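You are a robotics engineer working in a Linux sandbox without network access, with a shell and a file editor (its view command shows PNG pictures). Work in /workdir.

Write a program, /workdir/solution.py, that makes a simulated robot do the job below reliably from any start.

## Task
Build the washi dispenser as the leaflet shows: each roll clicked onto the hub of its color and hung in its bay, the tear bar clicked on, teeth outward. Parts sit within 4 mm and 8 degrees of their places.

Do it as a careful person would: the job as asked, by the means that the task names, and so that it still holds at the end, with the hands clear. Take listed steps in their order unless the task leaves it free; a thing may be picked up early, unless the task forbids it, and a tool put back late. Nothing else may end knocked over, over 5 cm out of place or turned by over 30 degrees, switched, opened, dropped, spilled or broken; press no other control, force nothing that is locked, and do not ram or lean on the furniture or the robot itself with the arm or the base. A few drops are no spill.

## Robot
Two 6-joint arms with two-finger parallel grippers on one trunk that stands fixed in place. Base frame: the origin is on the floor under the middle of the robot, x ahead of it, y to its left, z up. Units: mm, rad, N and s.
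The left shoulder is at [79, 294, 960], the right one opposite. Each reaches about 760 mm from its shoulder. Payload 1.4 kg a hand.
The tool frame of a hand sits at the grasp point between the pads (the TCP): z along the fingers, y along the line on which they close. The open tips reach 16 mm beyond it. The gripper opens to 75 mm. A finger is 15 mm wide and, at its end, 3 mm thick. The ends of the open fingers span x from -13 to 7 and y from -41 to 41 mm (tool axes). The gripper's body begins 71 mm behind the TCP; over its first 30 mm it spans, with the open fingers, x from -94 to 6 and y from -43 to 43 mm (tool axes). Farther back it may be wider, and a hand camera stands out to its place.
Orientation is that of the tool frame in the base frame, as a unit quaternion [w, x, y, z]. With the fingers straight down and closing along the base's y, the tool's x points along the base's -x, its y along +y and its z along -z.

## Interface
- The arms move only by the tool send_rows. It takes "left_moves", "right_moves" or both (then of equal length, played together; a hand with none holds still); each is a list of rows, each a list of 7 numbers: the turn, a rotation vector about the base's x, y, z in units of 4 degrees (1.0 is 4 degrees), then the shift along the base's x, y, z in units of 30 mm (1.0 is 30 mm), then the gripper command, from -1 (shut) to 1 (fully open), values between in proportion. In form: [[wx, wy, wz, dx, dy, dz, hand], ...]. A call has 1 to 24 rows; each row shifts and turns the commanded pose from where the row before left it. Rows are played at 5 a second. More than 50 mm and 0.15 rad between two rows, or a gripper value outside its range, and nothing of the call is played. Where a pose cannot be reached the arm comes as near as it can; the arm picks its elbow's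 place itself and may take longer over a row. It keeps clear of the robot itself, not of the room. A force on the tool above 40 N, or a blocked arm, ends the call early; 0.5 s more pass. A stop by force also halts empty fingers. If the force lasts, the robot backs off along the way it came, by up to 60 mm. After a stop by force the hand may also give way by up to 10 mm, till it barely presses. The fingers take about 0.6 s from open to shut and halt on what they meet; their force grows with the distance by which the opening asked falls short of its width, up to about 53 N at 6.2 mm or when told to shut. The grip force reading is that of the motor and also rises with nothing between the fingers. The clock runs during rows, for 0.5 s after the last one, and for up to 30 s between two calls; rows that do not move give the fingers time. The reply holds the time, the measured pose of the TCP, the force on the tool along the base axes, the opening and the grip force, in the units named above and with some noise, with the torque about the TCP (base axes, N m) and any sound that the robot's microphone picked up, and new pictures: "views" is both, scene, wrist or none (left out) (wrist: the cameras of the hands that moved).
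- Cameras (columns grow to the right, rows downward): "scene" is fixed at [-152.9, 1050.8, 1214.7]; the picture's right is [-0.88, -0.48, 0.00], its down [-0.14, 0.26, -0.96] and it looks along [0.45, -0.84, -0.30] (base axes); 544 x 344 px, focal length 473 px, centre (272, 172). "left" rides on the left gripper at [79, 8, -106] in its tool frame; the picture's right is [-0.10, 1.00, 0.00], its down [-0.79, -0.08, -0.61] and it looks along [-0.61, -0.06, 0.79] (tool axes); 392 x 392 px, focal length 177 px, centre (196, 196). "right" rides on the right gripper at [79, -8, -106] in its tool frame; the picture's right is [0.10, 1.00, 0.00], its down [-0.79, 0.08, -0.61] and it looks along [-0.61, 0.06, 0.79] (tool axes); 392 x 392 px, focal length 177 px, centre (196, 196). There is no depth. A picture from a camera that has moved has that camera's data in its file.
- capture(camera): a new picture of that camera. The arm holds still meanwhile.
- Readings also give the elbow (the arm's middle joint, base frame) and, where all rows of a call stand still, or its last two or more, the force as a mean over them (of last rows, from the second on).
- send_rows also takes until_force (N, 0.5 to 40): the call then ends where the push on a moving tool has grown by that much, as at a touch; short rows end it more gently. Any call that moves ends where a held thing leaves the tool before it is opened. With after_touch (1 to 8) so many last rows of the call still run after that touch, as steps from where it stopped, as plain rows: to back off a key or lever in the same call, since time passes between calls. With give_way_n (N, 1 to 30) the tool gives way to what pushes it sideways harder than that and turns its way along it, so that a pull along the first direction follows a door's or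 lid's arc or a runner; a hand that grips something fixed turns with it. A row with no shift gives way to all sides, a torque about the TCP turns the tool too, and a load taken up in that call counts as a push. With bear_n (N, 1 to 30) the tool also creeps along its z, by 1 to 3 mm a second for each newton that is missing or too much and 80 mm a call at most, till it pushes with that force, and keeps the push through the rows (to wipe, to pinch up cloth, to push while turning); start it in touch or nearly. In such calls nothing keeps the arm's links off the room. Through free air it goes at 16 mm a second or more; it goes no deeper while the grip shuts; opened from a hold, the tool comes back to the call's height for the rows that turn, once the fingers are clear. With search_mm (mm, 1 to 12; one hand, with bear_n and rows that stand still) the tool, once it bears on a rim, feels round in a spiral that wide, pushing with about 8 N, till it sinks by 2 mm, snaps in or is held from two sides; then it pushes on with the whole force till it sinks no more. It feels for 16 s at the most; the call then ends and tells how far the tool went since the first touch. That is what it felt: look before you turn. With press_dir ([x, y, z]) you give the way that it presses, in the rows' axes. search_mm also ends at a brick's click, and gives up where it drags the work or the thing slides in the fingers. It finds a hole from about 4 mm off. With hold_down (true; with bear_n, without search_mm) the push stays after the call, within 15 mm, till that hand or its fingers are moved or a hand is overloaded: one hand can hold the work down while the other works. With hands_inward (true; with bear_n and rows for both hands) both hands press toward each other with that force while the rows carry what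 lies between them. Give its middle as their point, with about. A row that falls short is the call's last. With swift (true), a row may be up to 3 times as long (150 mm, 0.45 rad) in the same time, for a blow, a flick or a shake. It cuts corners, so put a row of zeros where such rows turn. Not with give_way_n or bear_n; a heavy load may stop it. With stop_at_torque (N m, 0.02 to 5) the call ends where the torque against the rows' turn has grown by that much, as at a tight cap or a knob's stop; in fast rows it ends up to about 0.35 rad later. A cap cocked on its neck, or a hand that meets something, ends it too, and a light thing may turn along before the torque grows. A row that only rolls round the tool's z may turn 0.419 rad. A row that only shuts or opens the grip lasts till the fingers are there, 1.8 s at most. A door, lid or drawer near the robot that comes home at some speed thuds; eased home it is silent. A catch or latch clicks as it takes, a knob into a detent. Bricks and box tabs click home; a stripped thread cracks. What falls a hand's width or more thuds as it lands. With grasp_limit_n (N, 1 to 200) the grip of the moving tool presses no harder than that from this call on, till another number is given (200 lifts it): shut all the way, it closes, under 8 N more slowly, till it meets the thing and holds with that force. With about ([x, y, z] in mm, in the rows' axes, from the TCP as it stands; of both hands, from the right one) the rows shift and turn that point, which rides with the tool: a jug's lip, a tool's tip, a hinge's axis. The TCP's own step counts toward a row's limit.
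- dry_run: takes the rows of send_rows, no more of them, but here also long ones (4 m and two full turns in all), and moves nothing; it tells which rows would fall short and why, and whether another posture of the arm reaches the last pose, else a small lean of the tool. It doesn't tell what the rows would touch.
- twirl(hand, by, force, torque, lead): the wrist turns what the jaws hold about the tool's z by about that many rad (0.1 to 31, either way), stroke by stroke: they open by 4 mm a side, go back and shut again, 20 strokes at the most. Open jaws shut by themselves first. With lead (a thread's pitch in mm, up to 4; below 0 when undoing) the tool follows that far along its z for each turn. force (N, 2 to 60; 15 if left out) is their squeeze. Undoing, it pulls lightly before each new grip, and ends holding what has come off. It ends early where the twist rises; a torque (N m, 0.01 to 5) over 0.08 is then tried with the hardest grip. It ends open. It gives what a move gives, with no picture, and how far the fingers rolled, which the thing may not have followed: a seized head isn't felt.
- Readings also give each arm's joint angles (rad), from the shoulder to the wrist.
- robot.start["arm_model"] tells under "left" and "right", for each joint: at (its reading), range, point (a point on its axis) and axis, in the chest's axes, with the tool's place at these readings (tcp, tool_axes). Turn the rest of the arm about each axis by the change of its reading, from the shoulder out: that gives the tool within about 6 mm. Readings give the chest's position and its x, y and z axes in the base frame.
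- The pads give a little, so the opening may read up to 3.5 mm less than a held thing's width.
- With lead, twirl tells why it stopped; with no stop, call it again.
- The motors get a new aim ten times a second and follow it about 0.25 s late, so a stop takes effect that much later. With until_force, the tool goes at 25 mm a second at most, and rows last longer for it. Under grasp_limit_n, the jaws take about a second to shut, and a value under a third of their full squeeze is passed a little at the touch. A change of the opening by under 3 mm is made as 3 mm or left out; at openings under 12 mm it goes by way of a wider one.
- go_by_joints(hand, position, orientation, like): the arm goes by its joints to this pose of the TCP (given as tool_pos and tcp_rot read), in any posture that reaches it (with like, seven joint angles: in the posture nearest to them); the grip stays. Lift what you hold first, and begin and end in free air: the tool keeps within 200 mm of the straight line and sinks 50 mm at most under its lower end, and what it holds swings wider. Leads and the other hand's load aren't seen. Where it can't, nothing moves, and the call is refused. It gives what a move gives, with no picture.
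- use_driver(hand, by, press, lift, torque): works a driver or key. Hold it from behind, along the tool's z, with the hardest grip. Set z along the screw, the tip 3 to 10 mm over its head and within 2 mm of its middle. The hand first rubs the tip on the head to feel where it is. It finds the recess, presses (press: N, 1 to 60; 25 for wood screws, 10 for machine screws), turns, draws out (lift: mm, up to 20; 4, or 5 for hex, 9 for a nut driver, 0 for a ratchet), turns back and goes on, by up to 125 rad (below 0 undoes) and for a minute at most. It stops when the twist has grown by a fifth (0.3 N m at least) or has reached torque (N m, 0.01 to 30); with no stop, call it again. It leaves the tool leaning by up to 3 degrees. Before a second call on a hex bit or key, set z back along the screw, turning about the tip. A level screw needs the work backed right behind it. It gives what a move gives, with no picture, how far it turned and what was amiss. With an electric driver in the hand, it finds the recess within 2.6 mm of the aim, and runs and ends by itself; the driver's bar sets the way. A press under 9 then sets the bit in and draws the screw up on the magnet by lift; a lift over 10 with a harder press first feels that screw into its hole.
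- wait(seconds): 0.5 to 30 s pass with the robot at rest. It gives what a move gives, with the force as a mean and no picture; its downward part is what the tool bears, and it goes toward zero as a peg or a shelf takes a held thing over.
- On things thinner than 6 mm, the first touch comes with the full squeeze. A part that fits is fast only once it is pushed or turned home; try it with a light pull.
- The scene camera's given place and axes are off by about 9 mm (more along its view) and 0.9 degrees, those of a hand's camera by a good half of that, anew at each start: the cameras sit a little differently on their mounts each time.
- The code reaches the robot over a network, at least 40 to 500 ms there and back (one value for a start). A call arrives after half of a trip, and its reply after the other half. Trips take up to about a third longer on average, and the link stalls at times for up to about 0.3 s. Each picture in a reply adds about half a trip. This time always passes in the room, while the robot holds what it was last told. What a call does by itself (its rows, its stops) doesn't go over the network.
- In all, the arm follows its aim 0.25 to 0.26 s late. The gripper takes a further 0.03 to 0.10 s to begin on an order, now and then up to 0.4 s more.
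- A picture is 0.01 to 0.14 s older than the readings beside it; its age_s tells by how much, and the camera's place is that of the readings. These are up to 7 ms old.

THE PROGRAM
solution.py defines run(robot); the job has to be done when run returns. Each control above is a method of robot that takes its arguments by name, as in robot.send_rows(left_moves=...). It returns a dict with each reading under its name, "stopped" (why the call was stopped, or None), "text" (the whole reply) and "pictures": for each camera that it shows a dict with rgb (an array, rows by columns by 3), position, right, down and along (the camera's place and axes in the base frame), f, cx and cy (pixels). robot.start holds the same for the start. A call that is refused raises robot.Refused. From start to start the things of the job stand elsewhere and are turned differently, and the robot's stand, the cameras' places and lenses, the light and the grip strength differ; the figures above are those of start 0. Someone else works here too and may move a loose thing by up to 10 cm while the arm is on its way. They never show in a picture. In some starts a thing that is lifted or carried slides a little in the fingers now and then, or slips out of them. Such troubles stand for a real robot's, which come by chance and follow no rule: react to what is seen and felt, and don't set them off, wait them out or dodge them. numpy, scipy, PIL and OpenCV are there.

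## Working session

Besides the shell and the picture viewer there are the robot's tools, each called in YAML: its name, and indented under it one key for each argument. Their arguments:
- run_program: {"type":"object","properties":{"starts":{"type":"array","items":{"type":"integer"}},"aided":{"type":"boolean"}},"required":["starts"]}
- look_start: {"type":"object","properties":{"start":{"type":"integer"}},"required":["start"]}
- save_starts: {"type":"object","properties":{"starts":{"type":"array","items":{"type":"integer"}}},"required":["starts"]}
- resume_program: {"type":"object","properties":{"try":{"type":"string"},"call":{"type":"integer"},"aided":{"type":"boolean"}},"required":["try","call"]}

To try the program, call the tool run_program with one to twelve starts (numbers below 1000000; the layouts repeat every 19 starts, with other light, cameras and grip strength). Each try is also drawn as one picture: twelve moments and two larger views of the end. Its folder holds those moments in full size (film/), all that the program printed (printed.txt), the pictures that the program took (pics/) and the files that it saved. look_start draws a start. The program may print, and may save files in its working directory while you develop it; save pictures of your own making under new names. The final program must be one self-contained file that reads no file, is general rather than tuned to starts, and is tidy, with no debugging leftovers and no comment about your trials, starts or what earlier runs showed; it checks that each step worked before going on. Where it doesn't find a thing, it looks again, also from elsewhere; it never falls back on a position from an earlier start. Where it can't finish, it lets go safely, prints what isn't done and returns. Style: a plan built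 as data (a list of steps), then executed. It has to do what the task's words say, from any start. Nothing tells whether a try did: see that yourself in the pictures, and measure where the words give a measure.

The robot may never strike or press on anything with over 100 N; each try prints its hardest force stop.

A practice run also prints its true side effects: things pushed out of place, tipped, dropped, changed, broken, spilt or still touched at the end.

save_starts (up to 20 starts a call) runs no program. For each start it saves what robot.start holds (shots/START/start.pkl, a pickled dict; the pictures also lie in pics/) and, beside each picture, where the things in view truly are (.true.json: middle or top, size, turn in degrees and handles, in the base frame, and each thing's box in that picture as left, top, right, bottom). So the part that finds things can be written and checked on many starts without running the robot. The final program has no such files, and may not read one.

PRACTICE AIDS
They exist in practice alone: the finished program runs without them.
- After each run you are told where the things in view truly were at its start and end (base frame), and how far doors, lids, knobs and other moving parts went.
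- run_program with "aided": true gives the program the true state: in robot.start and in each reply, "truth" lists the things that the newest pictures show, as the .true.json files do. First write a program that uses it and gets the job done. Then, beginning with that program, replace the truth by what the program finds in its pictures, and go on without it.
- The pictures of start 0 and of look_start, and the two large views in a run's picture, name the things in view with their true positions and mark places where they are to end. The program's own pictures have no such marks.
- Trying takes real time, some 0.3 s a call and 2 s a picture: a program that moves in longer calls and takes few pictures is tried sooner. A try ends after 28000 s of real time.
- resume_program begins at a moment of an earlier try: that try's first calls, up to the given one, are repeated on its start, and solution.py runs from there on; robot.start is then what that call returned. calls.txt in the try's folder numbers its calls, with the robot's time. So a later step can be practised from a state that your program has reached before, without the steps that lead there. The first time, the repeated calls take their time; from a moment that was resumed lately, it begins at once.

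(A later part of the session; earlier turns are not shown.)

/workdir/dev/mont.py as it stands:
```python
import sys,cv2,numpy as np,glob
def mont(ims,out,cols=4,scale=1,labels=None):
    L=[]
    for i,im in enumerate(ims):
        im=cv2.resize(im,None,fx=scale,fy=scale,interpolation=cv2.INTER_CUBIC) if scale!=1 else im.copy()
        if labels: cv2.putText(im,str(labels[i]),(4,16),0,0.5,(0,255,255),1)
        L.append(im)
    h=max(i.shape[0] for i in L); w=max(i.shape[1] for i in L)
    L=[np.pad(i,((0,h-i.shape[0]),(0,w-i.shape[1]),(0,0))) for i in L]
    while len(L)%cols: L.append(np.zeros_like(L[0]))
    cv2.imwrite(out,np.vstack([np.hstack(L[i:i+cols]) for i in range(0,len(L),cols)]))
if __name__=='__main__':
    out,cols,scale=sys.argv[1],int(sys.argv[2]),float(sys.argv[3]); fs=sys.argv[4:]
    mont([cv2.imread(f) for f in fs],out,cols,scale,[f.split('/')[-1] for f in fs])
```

View /workdir/tmp/a.png

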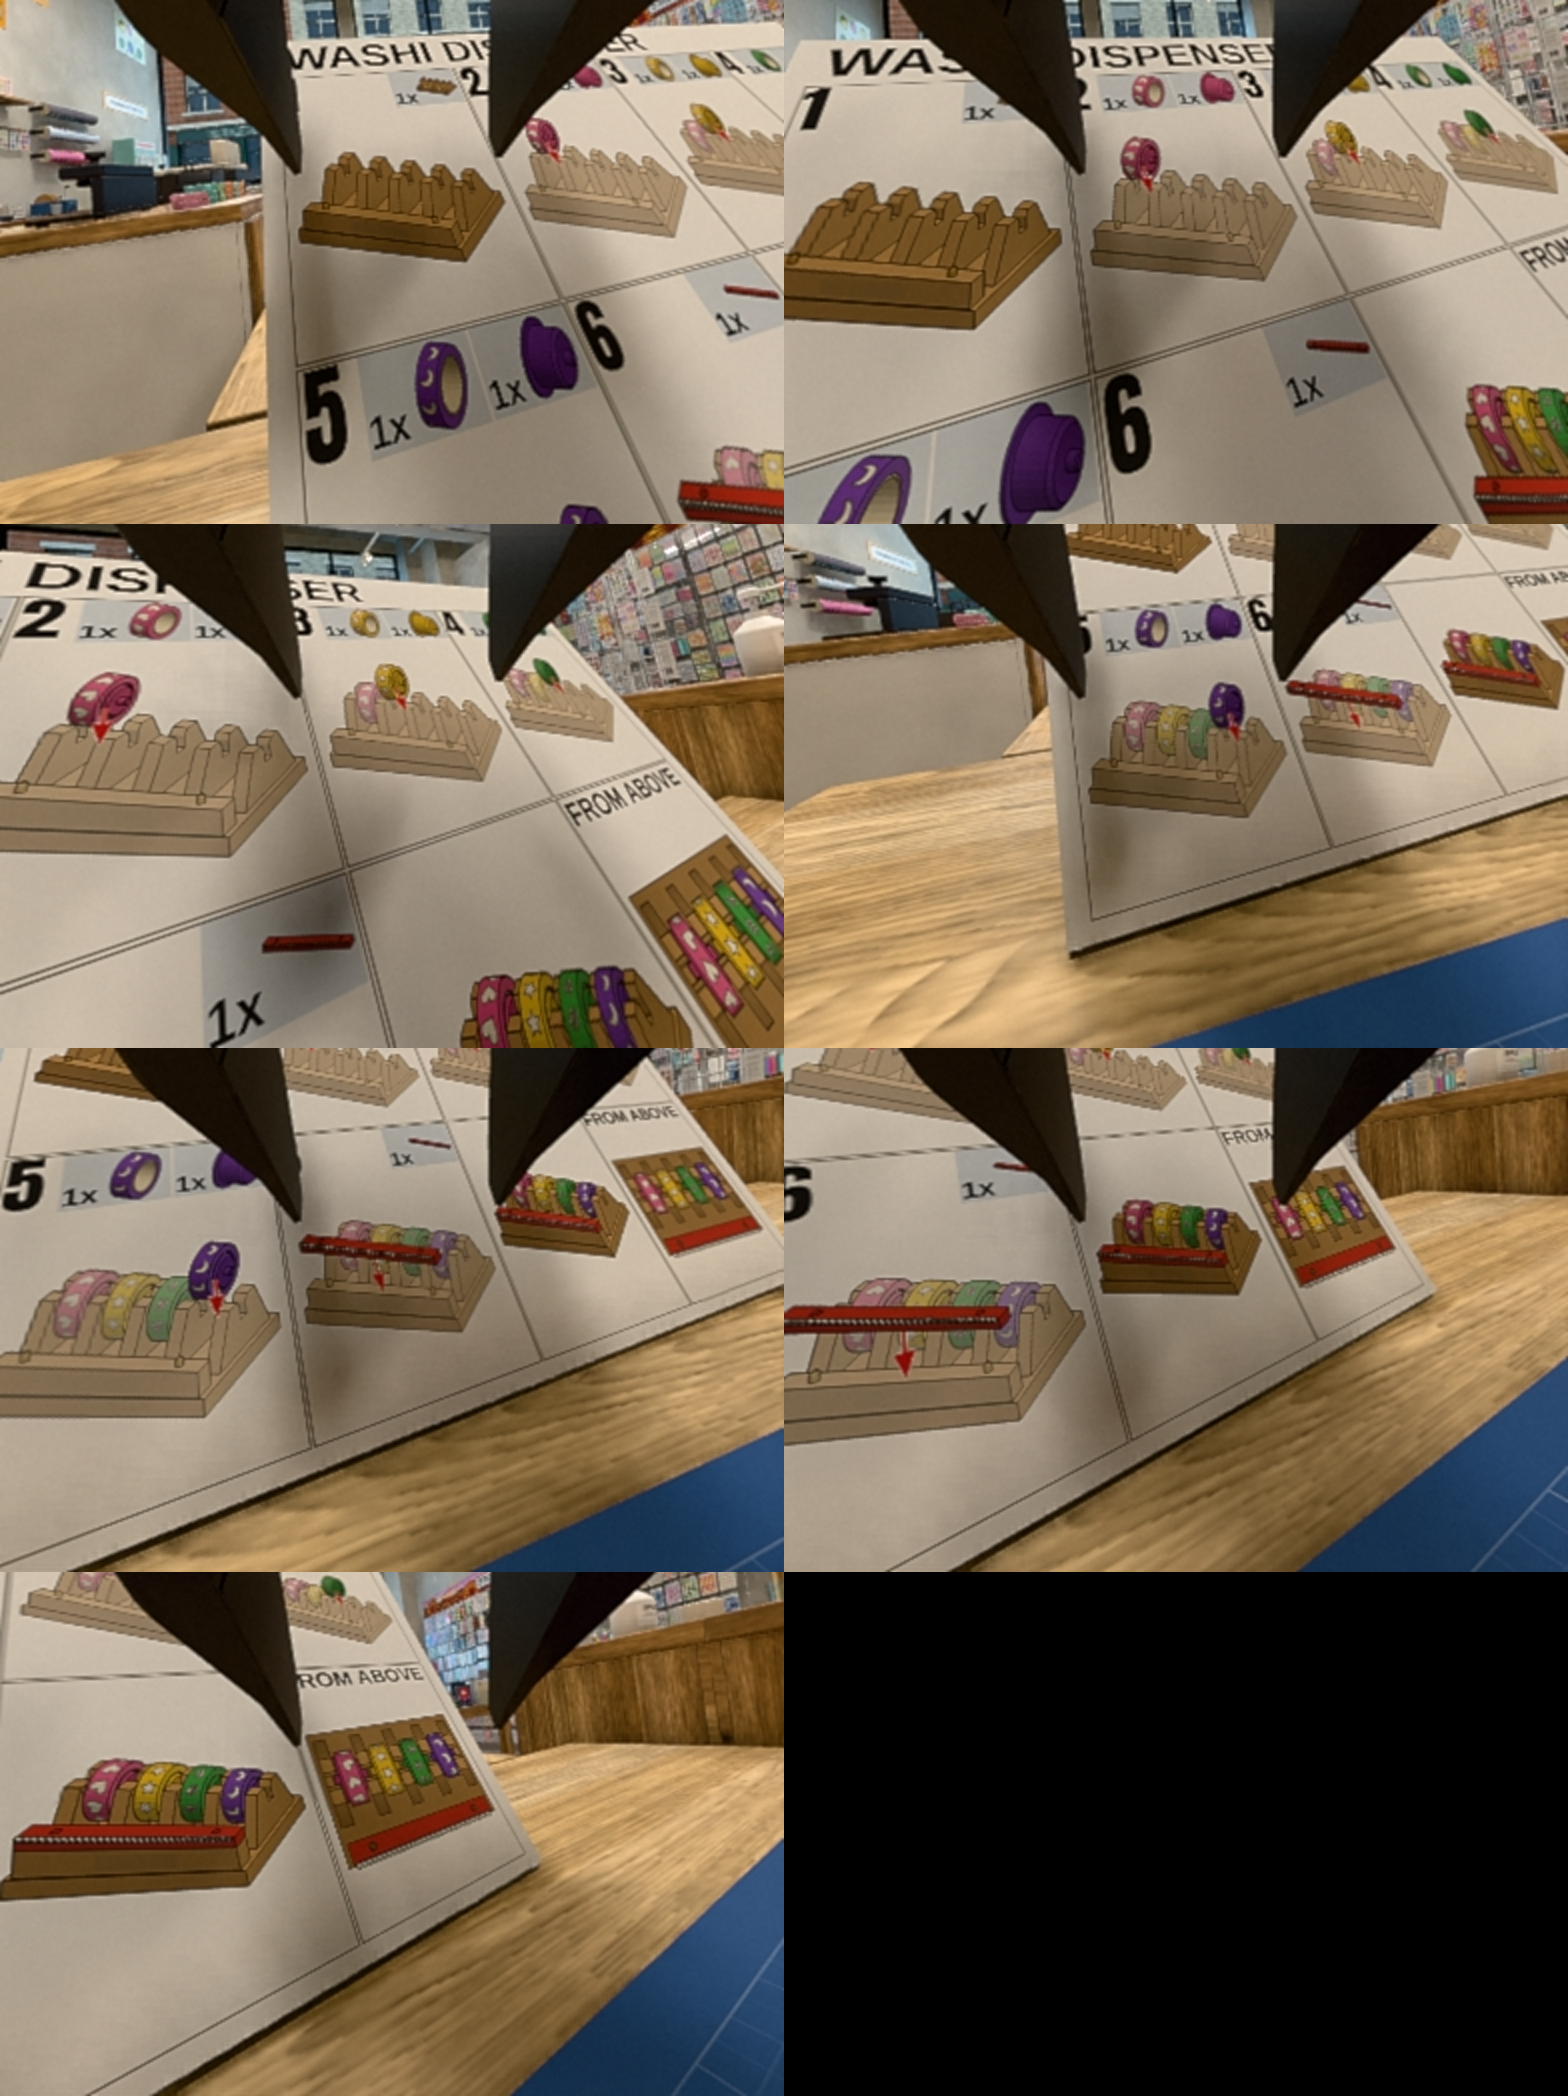

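View /workdir/tmp/b.png

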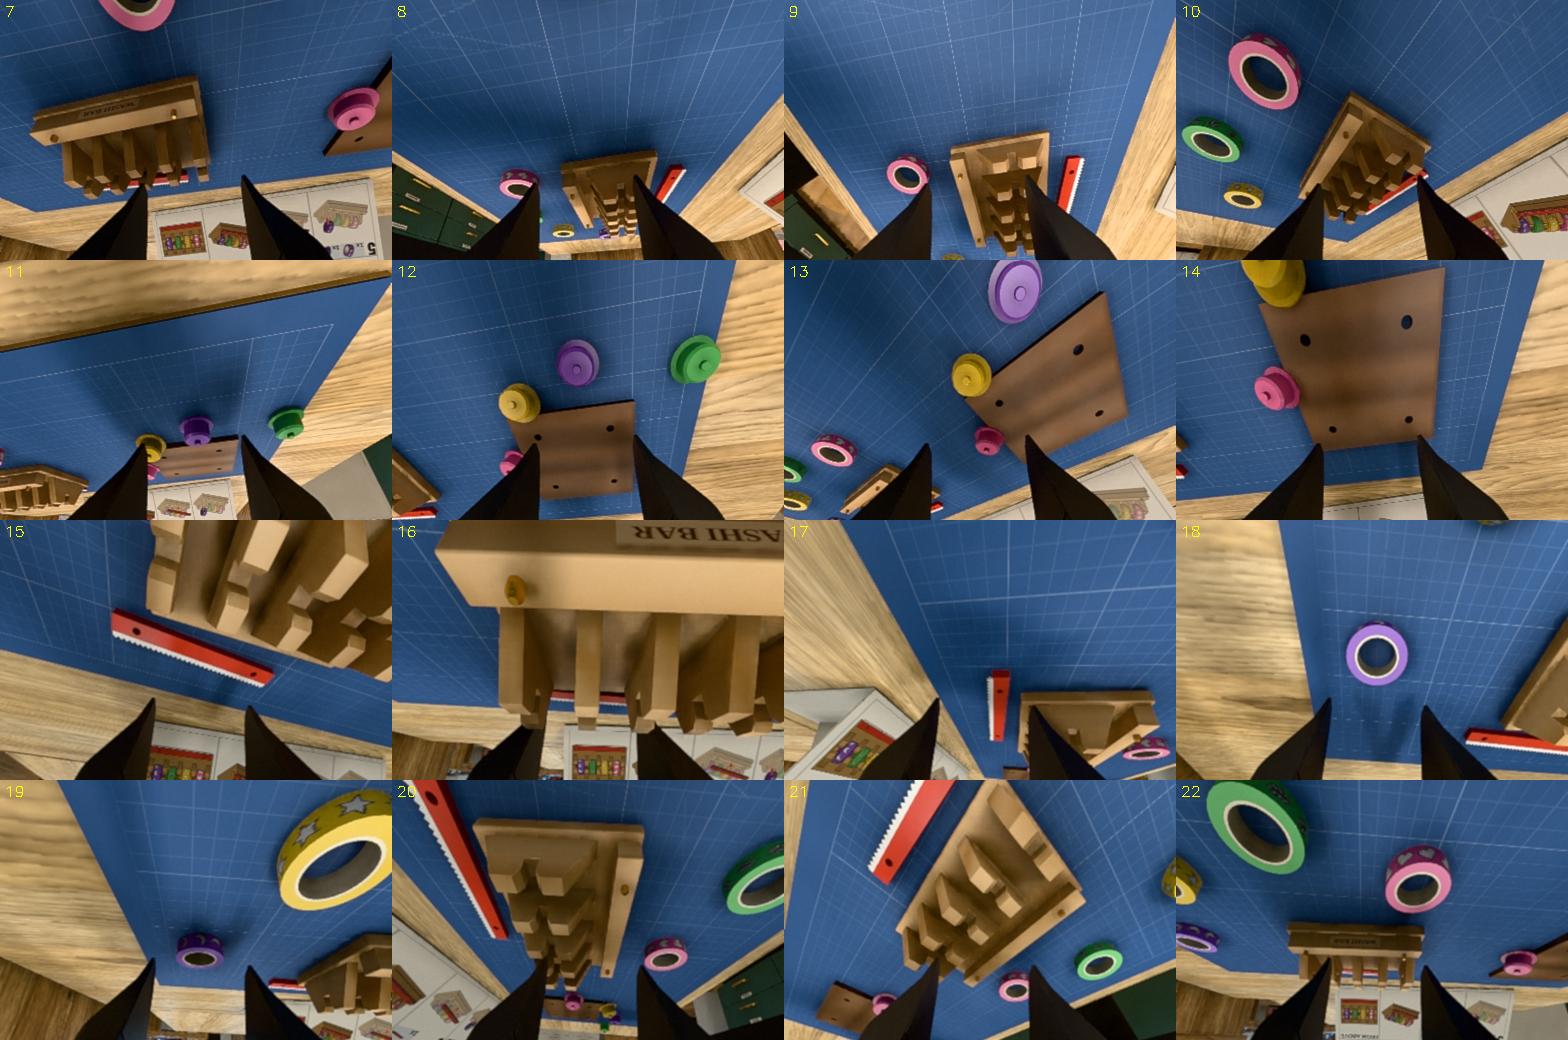

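```bash
cd /workdir; python3 - <<'EOF'
import sys; sys.path.insert(0,'/workdir/dev')
from mont import *
import pickle
log=pickle.load(open('/workdir/runs/004_start5/log.pkl','rb'))
ims=[list(r['pictures'].values())[0]['rgb'][:,:,::-1] for t,r in log if t=='look']
def g(im): return (255*(im/255.)**0.7).astype(np.uint8)
mont([g(ims[20][10:220,60:280]),g(ims[21][0:210,90:310]),g(ims[7][50:220,20:240]),g(ims[15][0:200,100:320])],'/workdir/tmp/a.png',2,3.6)
EOF
```

```text
(no output)
```

View /workdir/tmp/a.png

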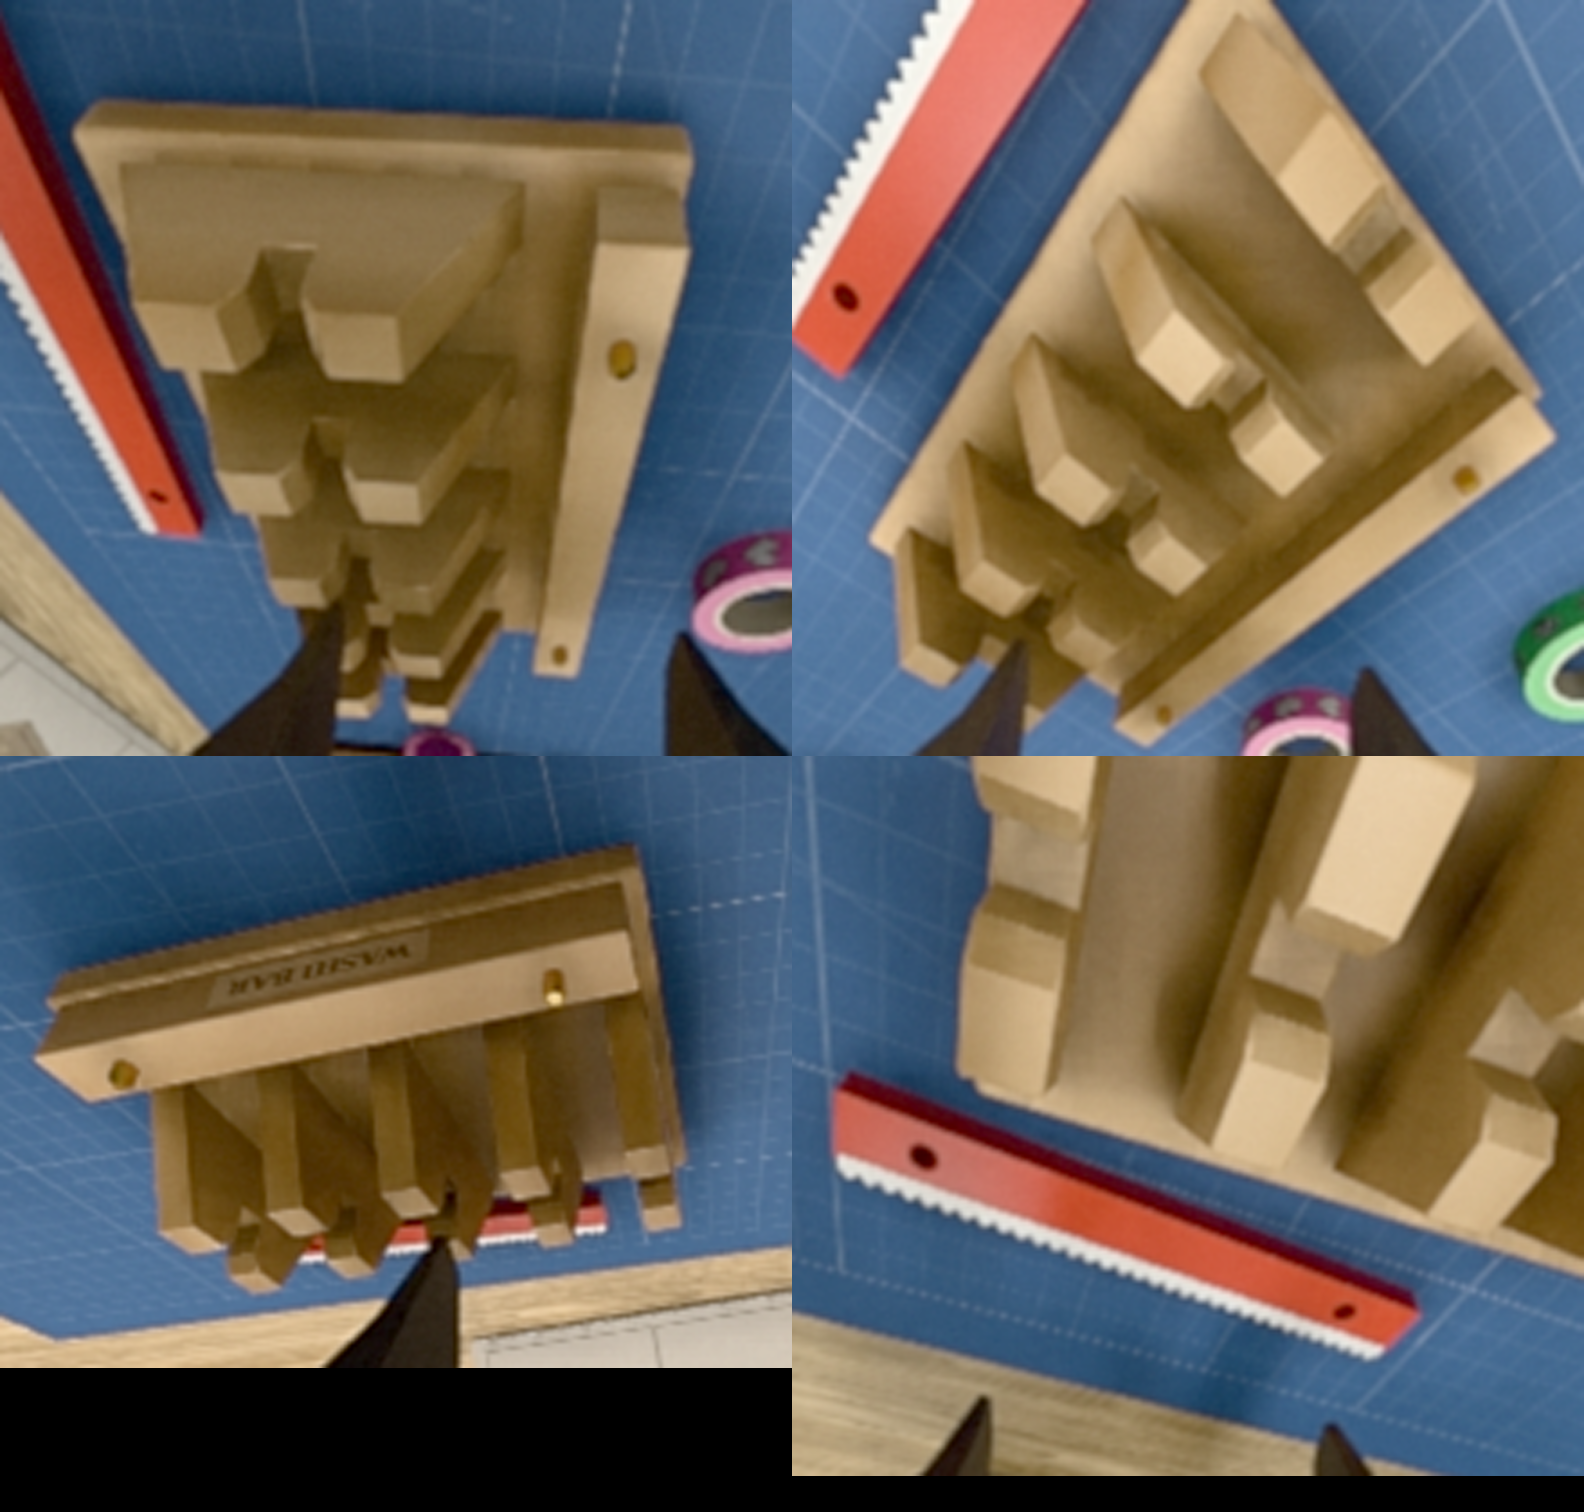

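```bash
cd /workdir; cat > dev/vis0.py <<'EOF'
import numpy as np, cv2, pickle, sys
from scipy.spatial.transform import Rotation as Rot
from scipy.optimize import least_squares
from scipy.ndimage import map_coordinates, gaussian_filter, gaussian_filter1d
sys.path.insert(0,'/workdir/dev')
from mont import mont
np.set_printoptions(precision=2,suppress=True,linewidth=200)
def T_(R=None,p=None):
    T=np.eye(4)
    if R is not None: T[:3,:3]=R
    if p is not None: T[:3,3]=p
    return T
def rv(v): return cv2.Rodrigues(np.array(v,float))[0]
def rvec(R): return Rot.from_matrix(R).as_rotvec()
def q2R(q): return Rot.from_quat([q[1],q[2],q[3],q[0]]).as_matrix()
inv=np.linalg.inv
def app(T,P): return np.asarray(P,float)@T[:3,:3].T+T[:3,3]
def camT(pic): return T_(Rot.from_matrix(np.array([pic['right'],pic['down'],pic['along']]).T).as_matrix(),pic['position'])
def proj(Tc,P,f=177.4,c=(195.5,195.5)):
    Q=app(inv(Tc),P); return Q[...,:2]/Q[...,2:]*f+c
def back(Tc,uv,z,f=177.4,c=(195.5,195.5)):
    uv=np.atleast_2d(uv); d=np.c_[(uv-c)/f,np.ones(len(uv))]@Tc[:3,:3].T
    return Tc[:3,3]+d*((z-Tc[2,3])/d[:,2])[:,None]
def rectify(rgb,Tc,x0,x1,y0,y1,z=0,s=2,f=177.4,c=(195.5,195.5)):
    X,Y=np.meshgrid(np.arange(x0,x1,1/s),np.arange(y1,y0,-1/s))
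    P=np.dstack([X,Y,np.full_like(X,z)])
    uv=proj(Tc,P,f,c).astype(np.float32); uv[app(inv(Tc),P)[...,2]<10]=-9
    return cv2.remap(rgb,uv[...,0],uv[...,1],cv2.INTER_CUBIC)
def shots(run):
    log=pickle.load(open(f'/workdir/runs/{run}/log.pkl','rb')); out=[]
    for t,r in log:
        for h,p in r.get('pictures',{}).items():
            if h!='scene': out.append(dict(h=h,pic=p,r=r,tag=t))
    return log,out
EOF
cat > tmp/t.py <<'EOF'
exec(open('dev/vis0.py').read())
log,S=shots('004_start5')
M=T_(rv([0,0,np.radians(-91)]),[412,17,748])
ims=[]
for i in [0,1,11,13,14,20]:
    s=S[i]; Tc=inv(M)@camT(s['pic'])
    im=rectify(s['pic']['rgb'],Tc,-380,380,-200,200,0,1)
    cv2.rectangle(im,(40,30),(720,370),(255,0,0),1)
    ims.append(im[:,:,::-1])
mont(ims,'tmp/a.png',2,1)
EOF
python3 tmp/t.py
```

```text
(no output)
```

View /workdir/tmp/a.png

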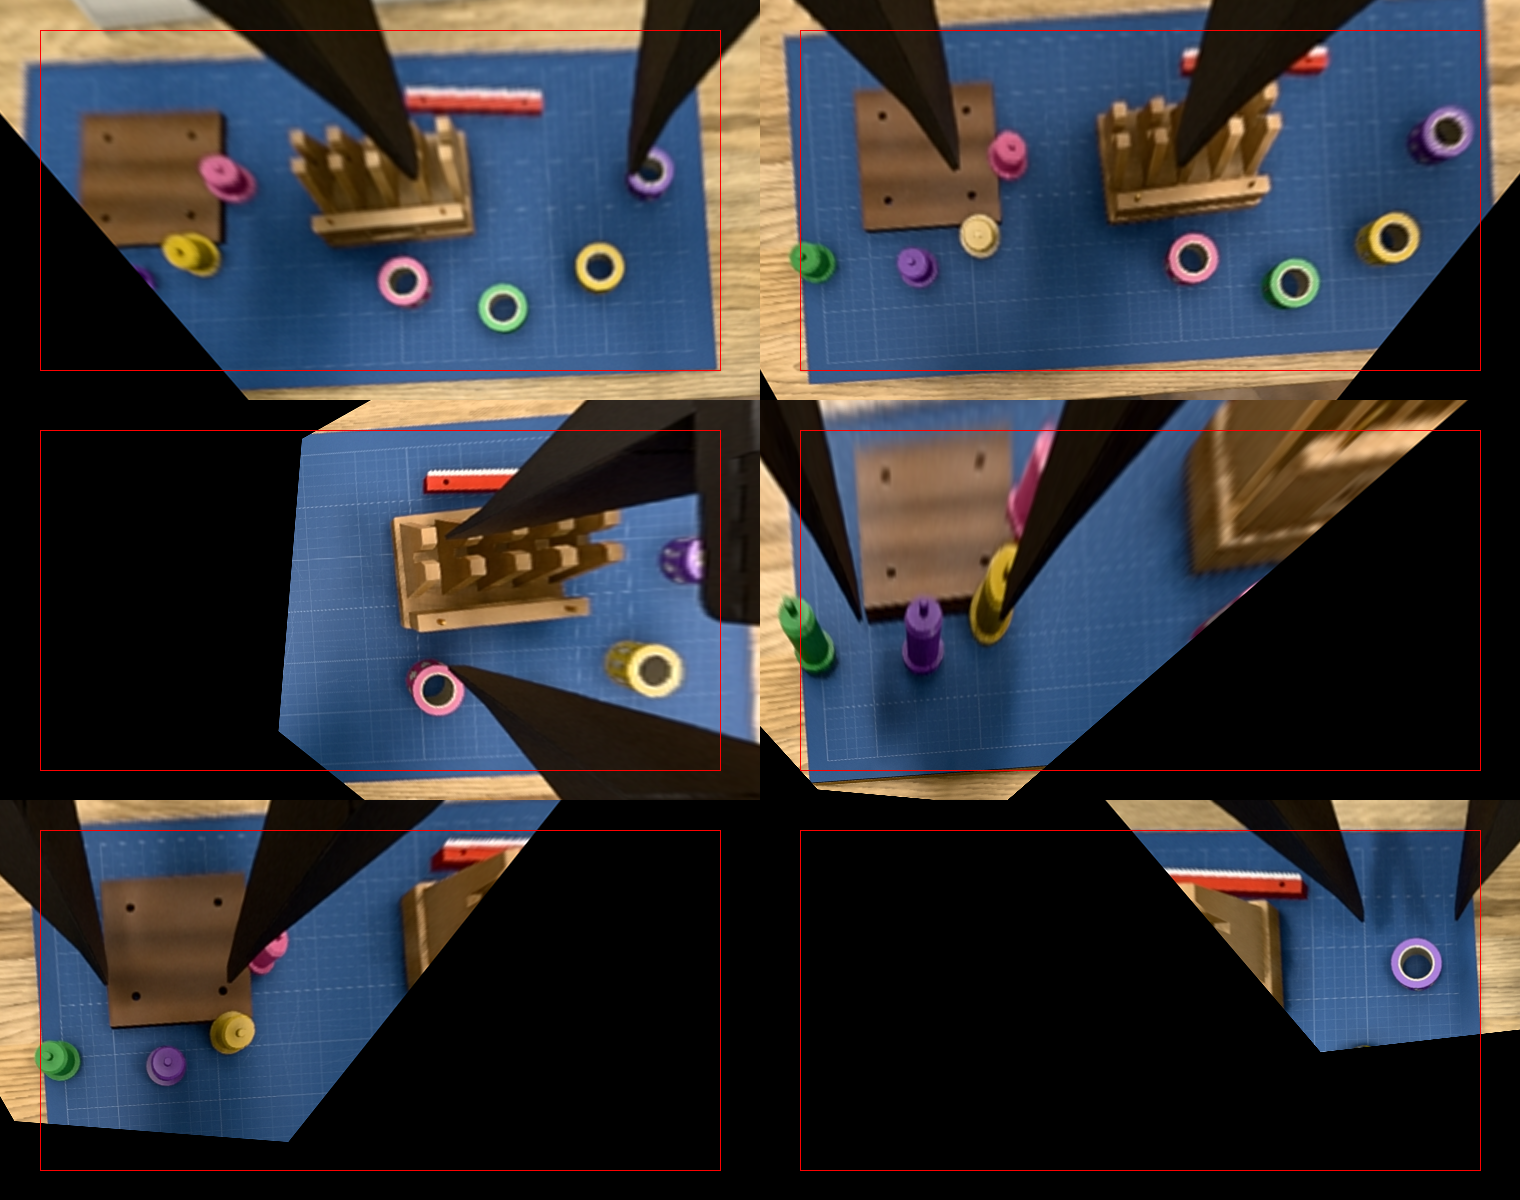

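```bash
cd /workdir; cat > dev/mat0.py <<'EOF'
def bump(T,d): # small motion in the world frame about the camera's place
    return T_(rv(d[3:6])@T[:3,:3],T[:3,3]+d[:3])
def blue_mask(rgb):
    a=cv2.GaussianBlur(rgb.astype(np.float32),(0,0),0.7)
    return (a[...,2]-a[...,0])/(a[...,2]+a[...,0]+10),a
def outline_points(rgb):
    b,a=blue_mask(rgb)
    m=((b>0.15)&(a[...,1]>a[...,0]*1.15)&(a[...,2]>a[...,1]*1.05)).astype(np.uint8)
    n,lab,st,_=cv2.connectedComponentsWithStats(cv2.morphologyEx(m,cv2.MORPH_OPEN,np.ones((3,3))))
    big=np.isin(lab,[i for i in range(1,n) if st[i,4]>800]).astype(np.uint8)
    cs,_=cv2.findContours(big,cv2.RETR_LIST,cv2.CHAIN_APPROX_NONE)
    P=np.vstack([c[:,0] for c in cs]).astype(float)
    d=a[...,2]-a[...,0]
    gx=cv2.Sobel(d,cv2.CV_32F,1,0); gy=cv2.Sobel(d,cv2.CV_32F,0,1)
    ii=P.astype(int); N=-np.c_[gx[ii[:,1],ii[:,0]],gy[ii[:,1],ii[:,0]]]; N/=np.linalg.norm(N,axis=1)[:,None]+1e-6
    t=np.arange(-3,4.01,0.25); Q=P[:,None]+t[None,:,None]*N[:,None]
    ok=(Q.min((1,2))>1)&(Q.max((1,2))<390)
    pr=map_coordinates(d,[Q[...,1],Q[...,0]],order=1)
    ok&=pr[:,-1]<-20
    mid=(pr[:,0]+pr[:,-1])/2
    s=t[0]+0.25*(np.clip((pr-mid[:,None])/4+0.5,0,1).sum(1)-0.5)
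    return (P+s[:,None]*N)[ok]
def fit_outline(rgb,T0):
    P=outline_points(rgb)
    def res(d,sc):
        T=bump(T0,d); X=back(T,P,0)
        dist=np.linalg.norm(X-T[:3,3],axis=1)
        e=np.maximum(np.abs(X[:,0])-340,np.abs(X[:,1])-170)*177/dist
        e=np.sign(e)*sc*np.sqrt(np.log1p((e/sc)**2))
        return np.r_[e/3,d[:3]/8,d[3:]/0.05]
    d=np.zeros(6)
    for sc in [10,5,2,1]: d=least_squares(res,d,args=(sc,),x_scale=[1,1,1,.005,.005,.005]).x
    return bump(T0,d),d
EOF
cat > tmp/t.py <<'EOF'
exec(open('dev/vis0.py').read()); exec(open('dev/mat0.py').read())
import matplotlib
EOF
python3 tmp/t.py; cat > tmp/t.py <<'EOF'
exec(open('dev/vis0.py').read()); exec(open('dev/mat0.py').read())
log,S=shots('003_start5')
M=T_(rv([0,0,np.radians(-91)]),[412,17,748])
ims=[]
for i in [2,8,12]:
    s=S[i]; Tc,d=fit_outline(s['pic']['rgb'],inv(M)@camT(s['pic'])); print(d[:3],np.degrees(d[3:]))
    im=rectify(s['pic']['rgb'],Tc,-360,360,-180,180,0,2)
    g=im[...,0].astype(np.float32); g=g-cv2.GaussianBlur(g,(0,0),6)
    im=np.clip(128+g*15,0,255).astype(np.uint8); im=cv2.cvtColor(im,cv2.COLOR_GRAY2BGR)
    cv2.rectangle(im,(40,20),(1400,700),(0,0,255),1)
    ims.append(im)
mont(ims,'tmp/a.png',1,1)
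EOF
python3 tmp/t.py
```

```text
[-10.28  10.15  29.42] [-0.67 -3.11 -2.91]
[-16.21   8.92  17.86] [-3.14 -9.49  6.68]
[ 32.91 -36.51  99.48] [ 0.2  12.48 -3.73]Traceback (most recent call last):
  File "/workdir/tmp/t.py", line 2, in <module>
    import matplotlib
ModuleNotFoundError: No module named 'matplotlib'
```

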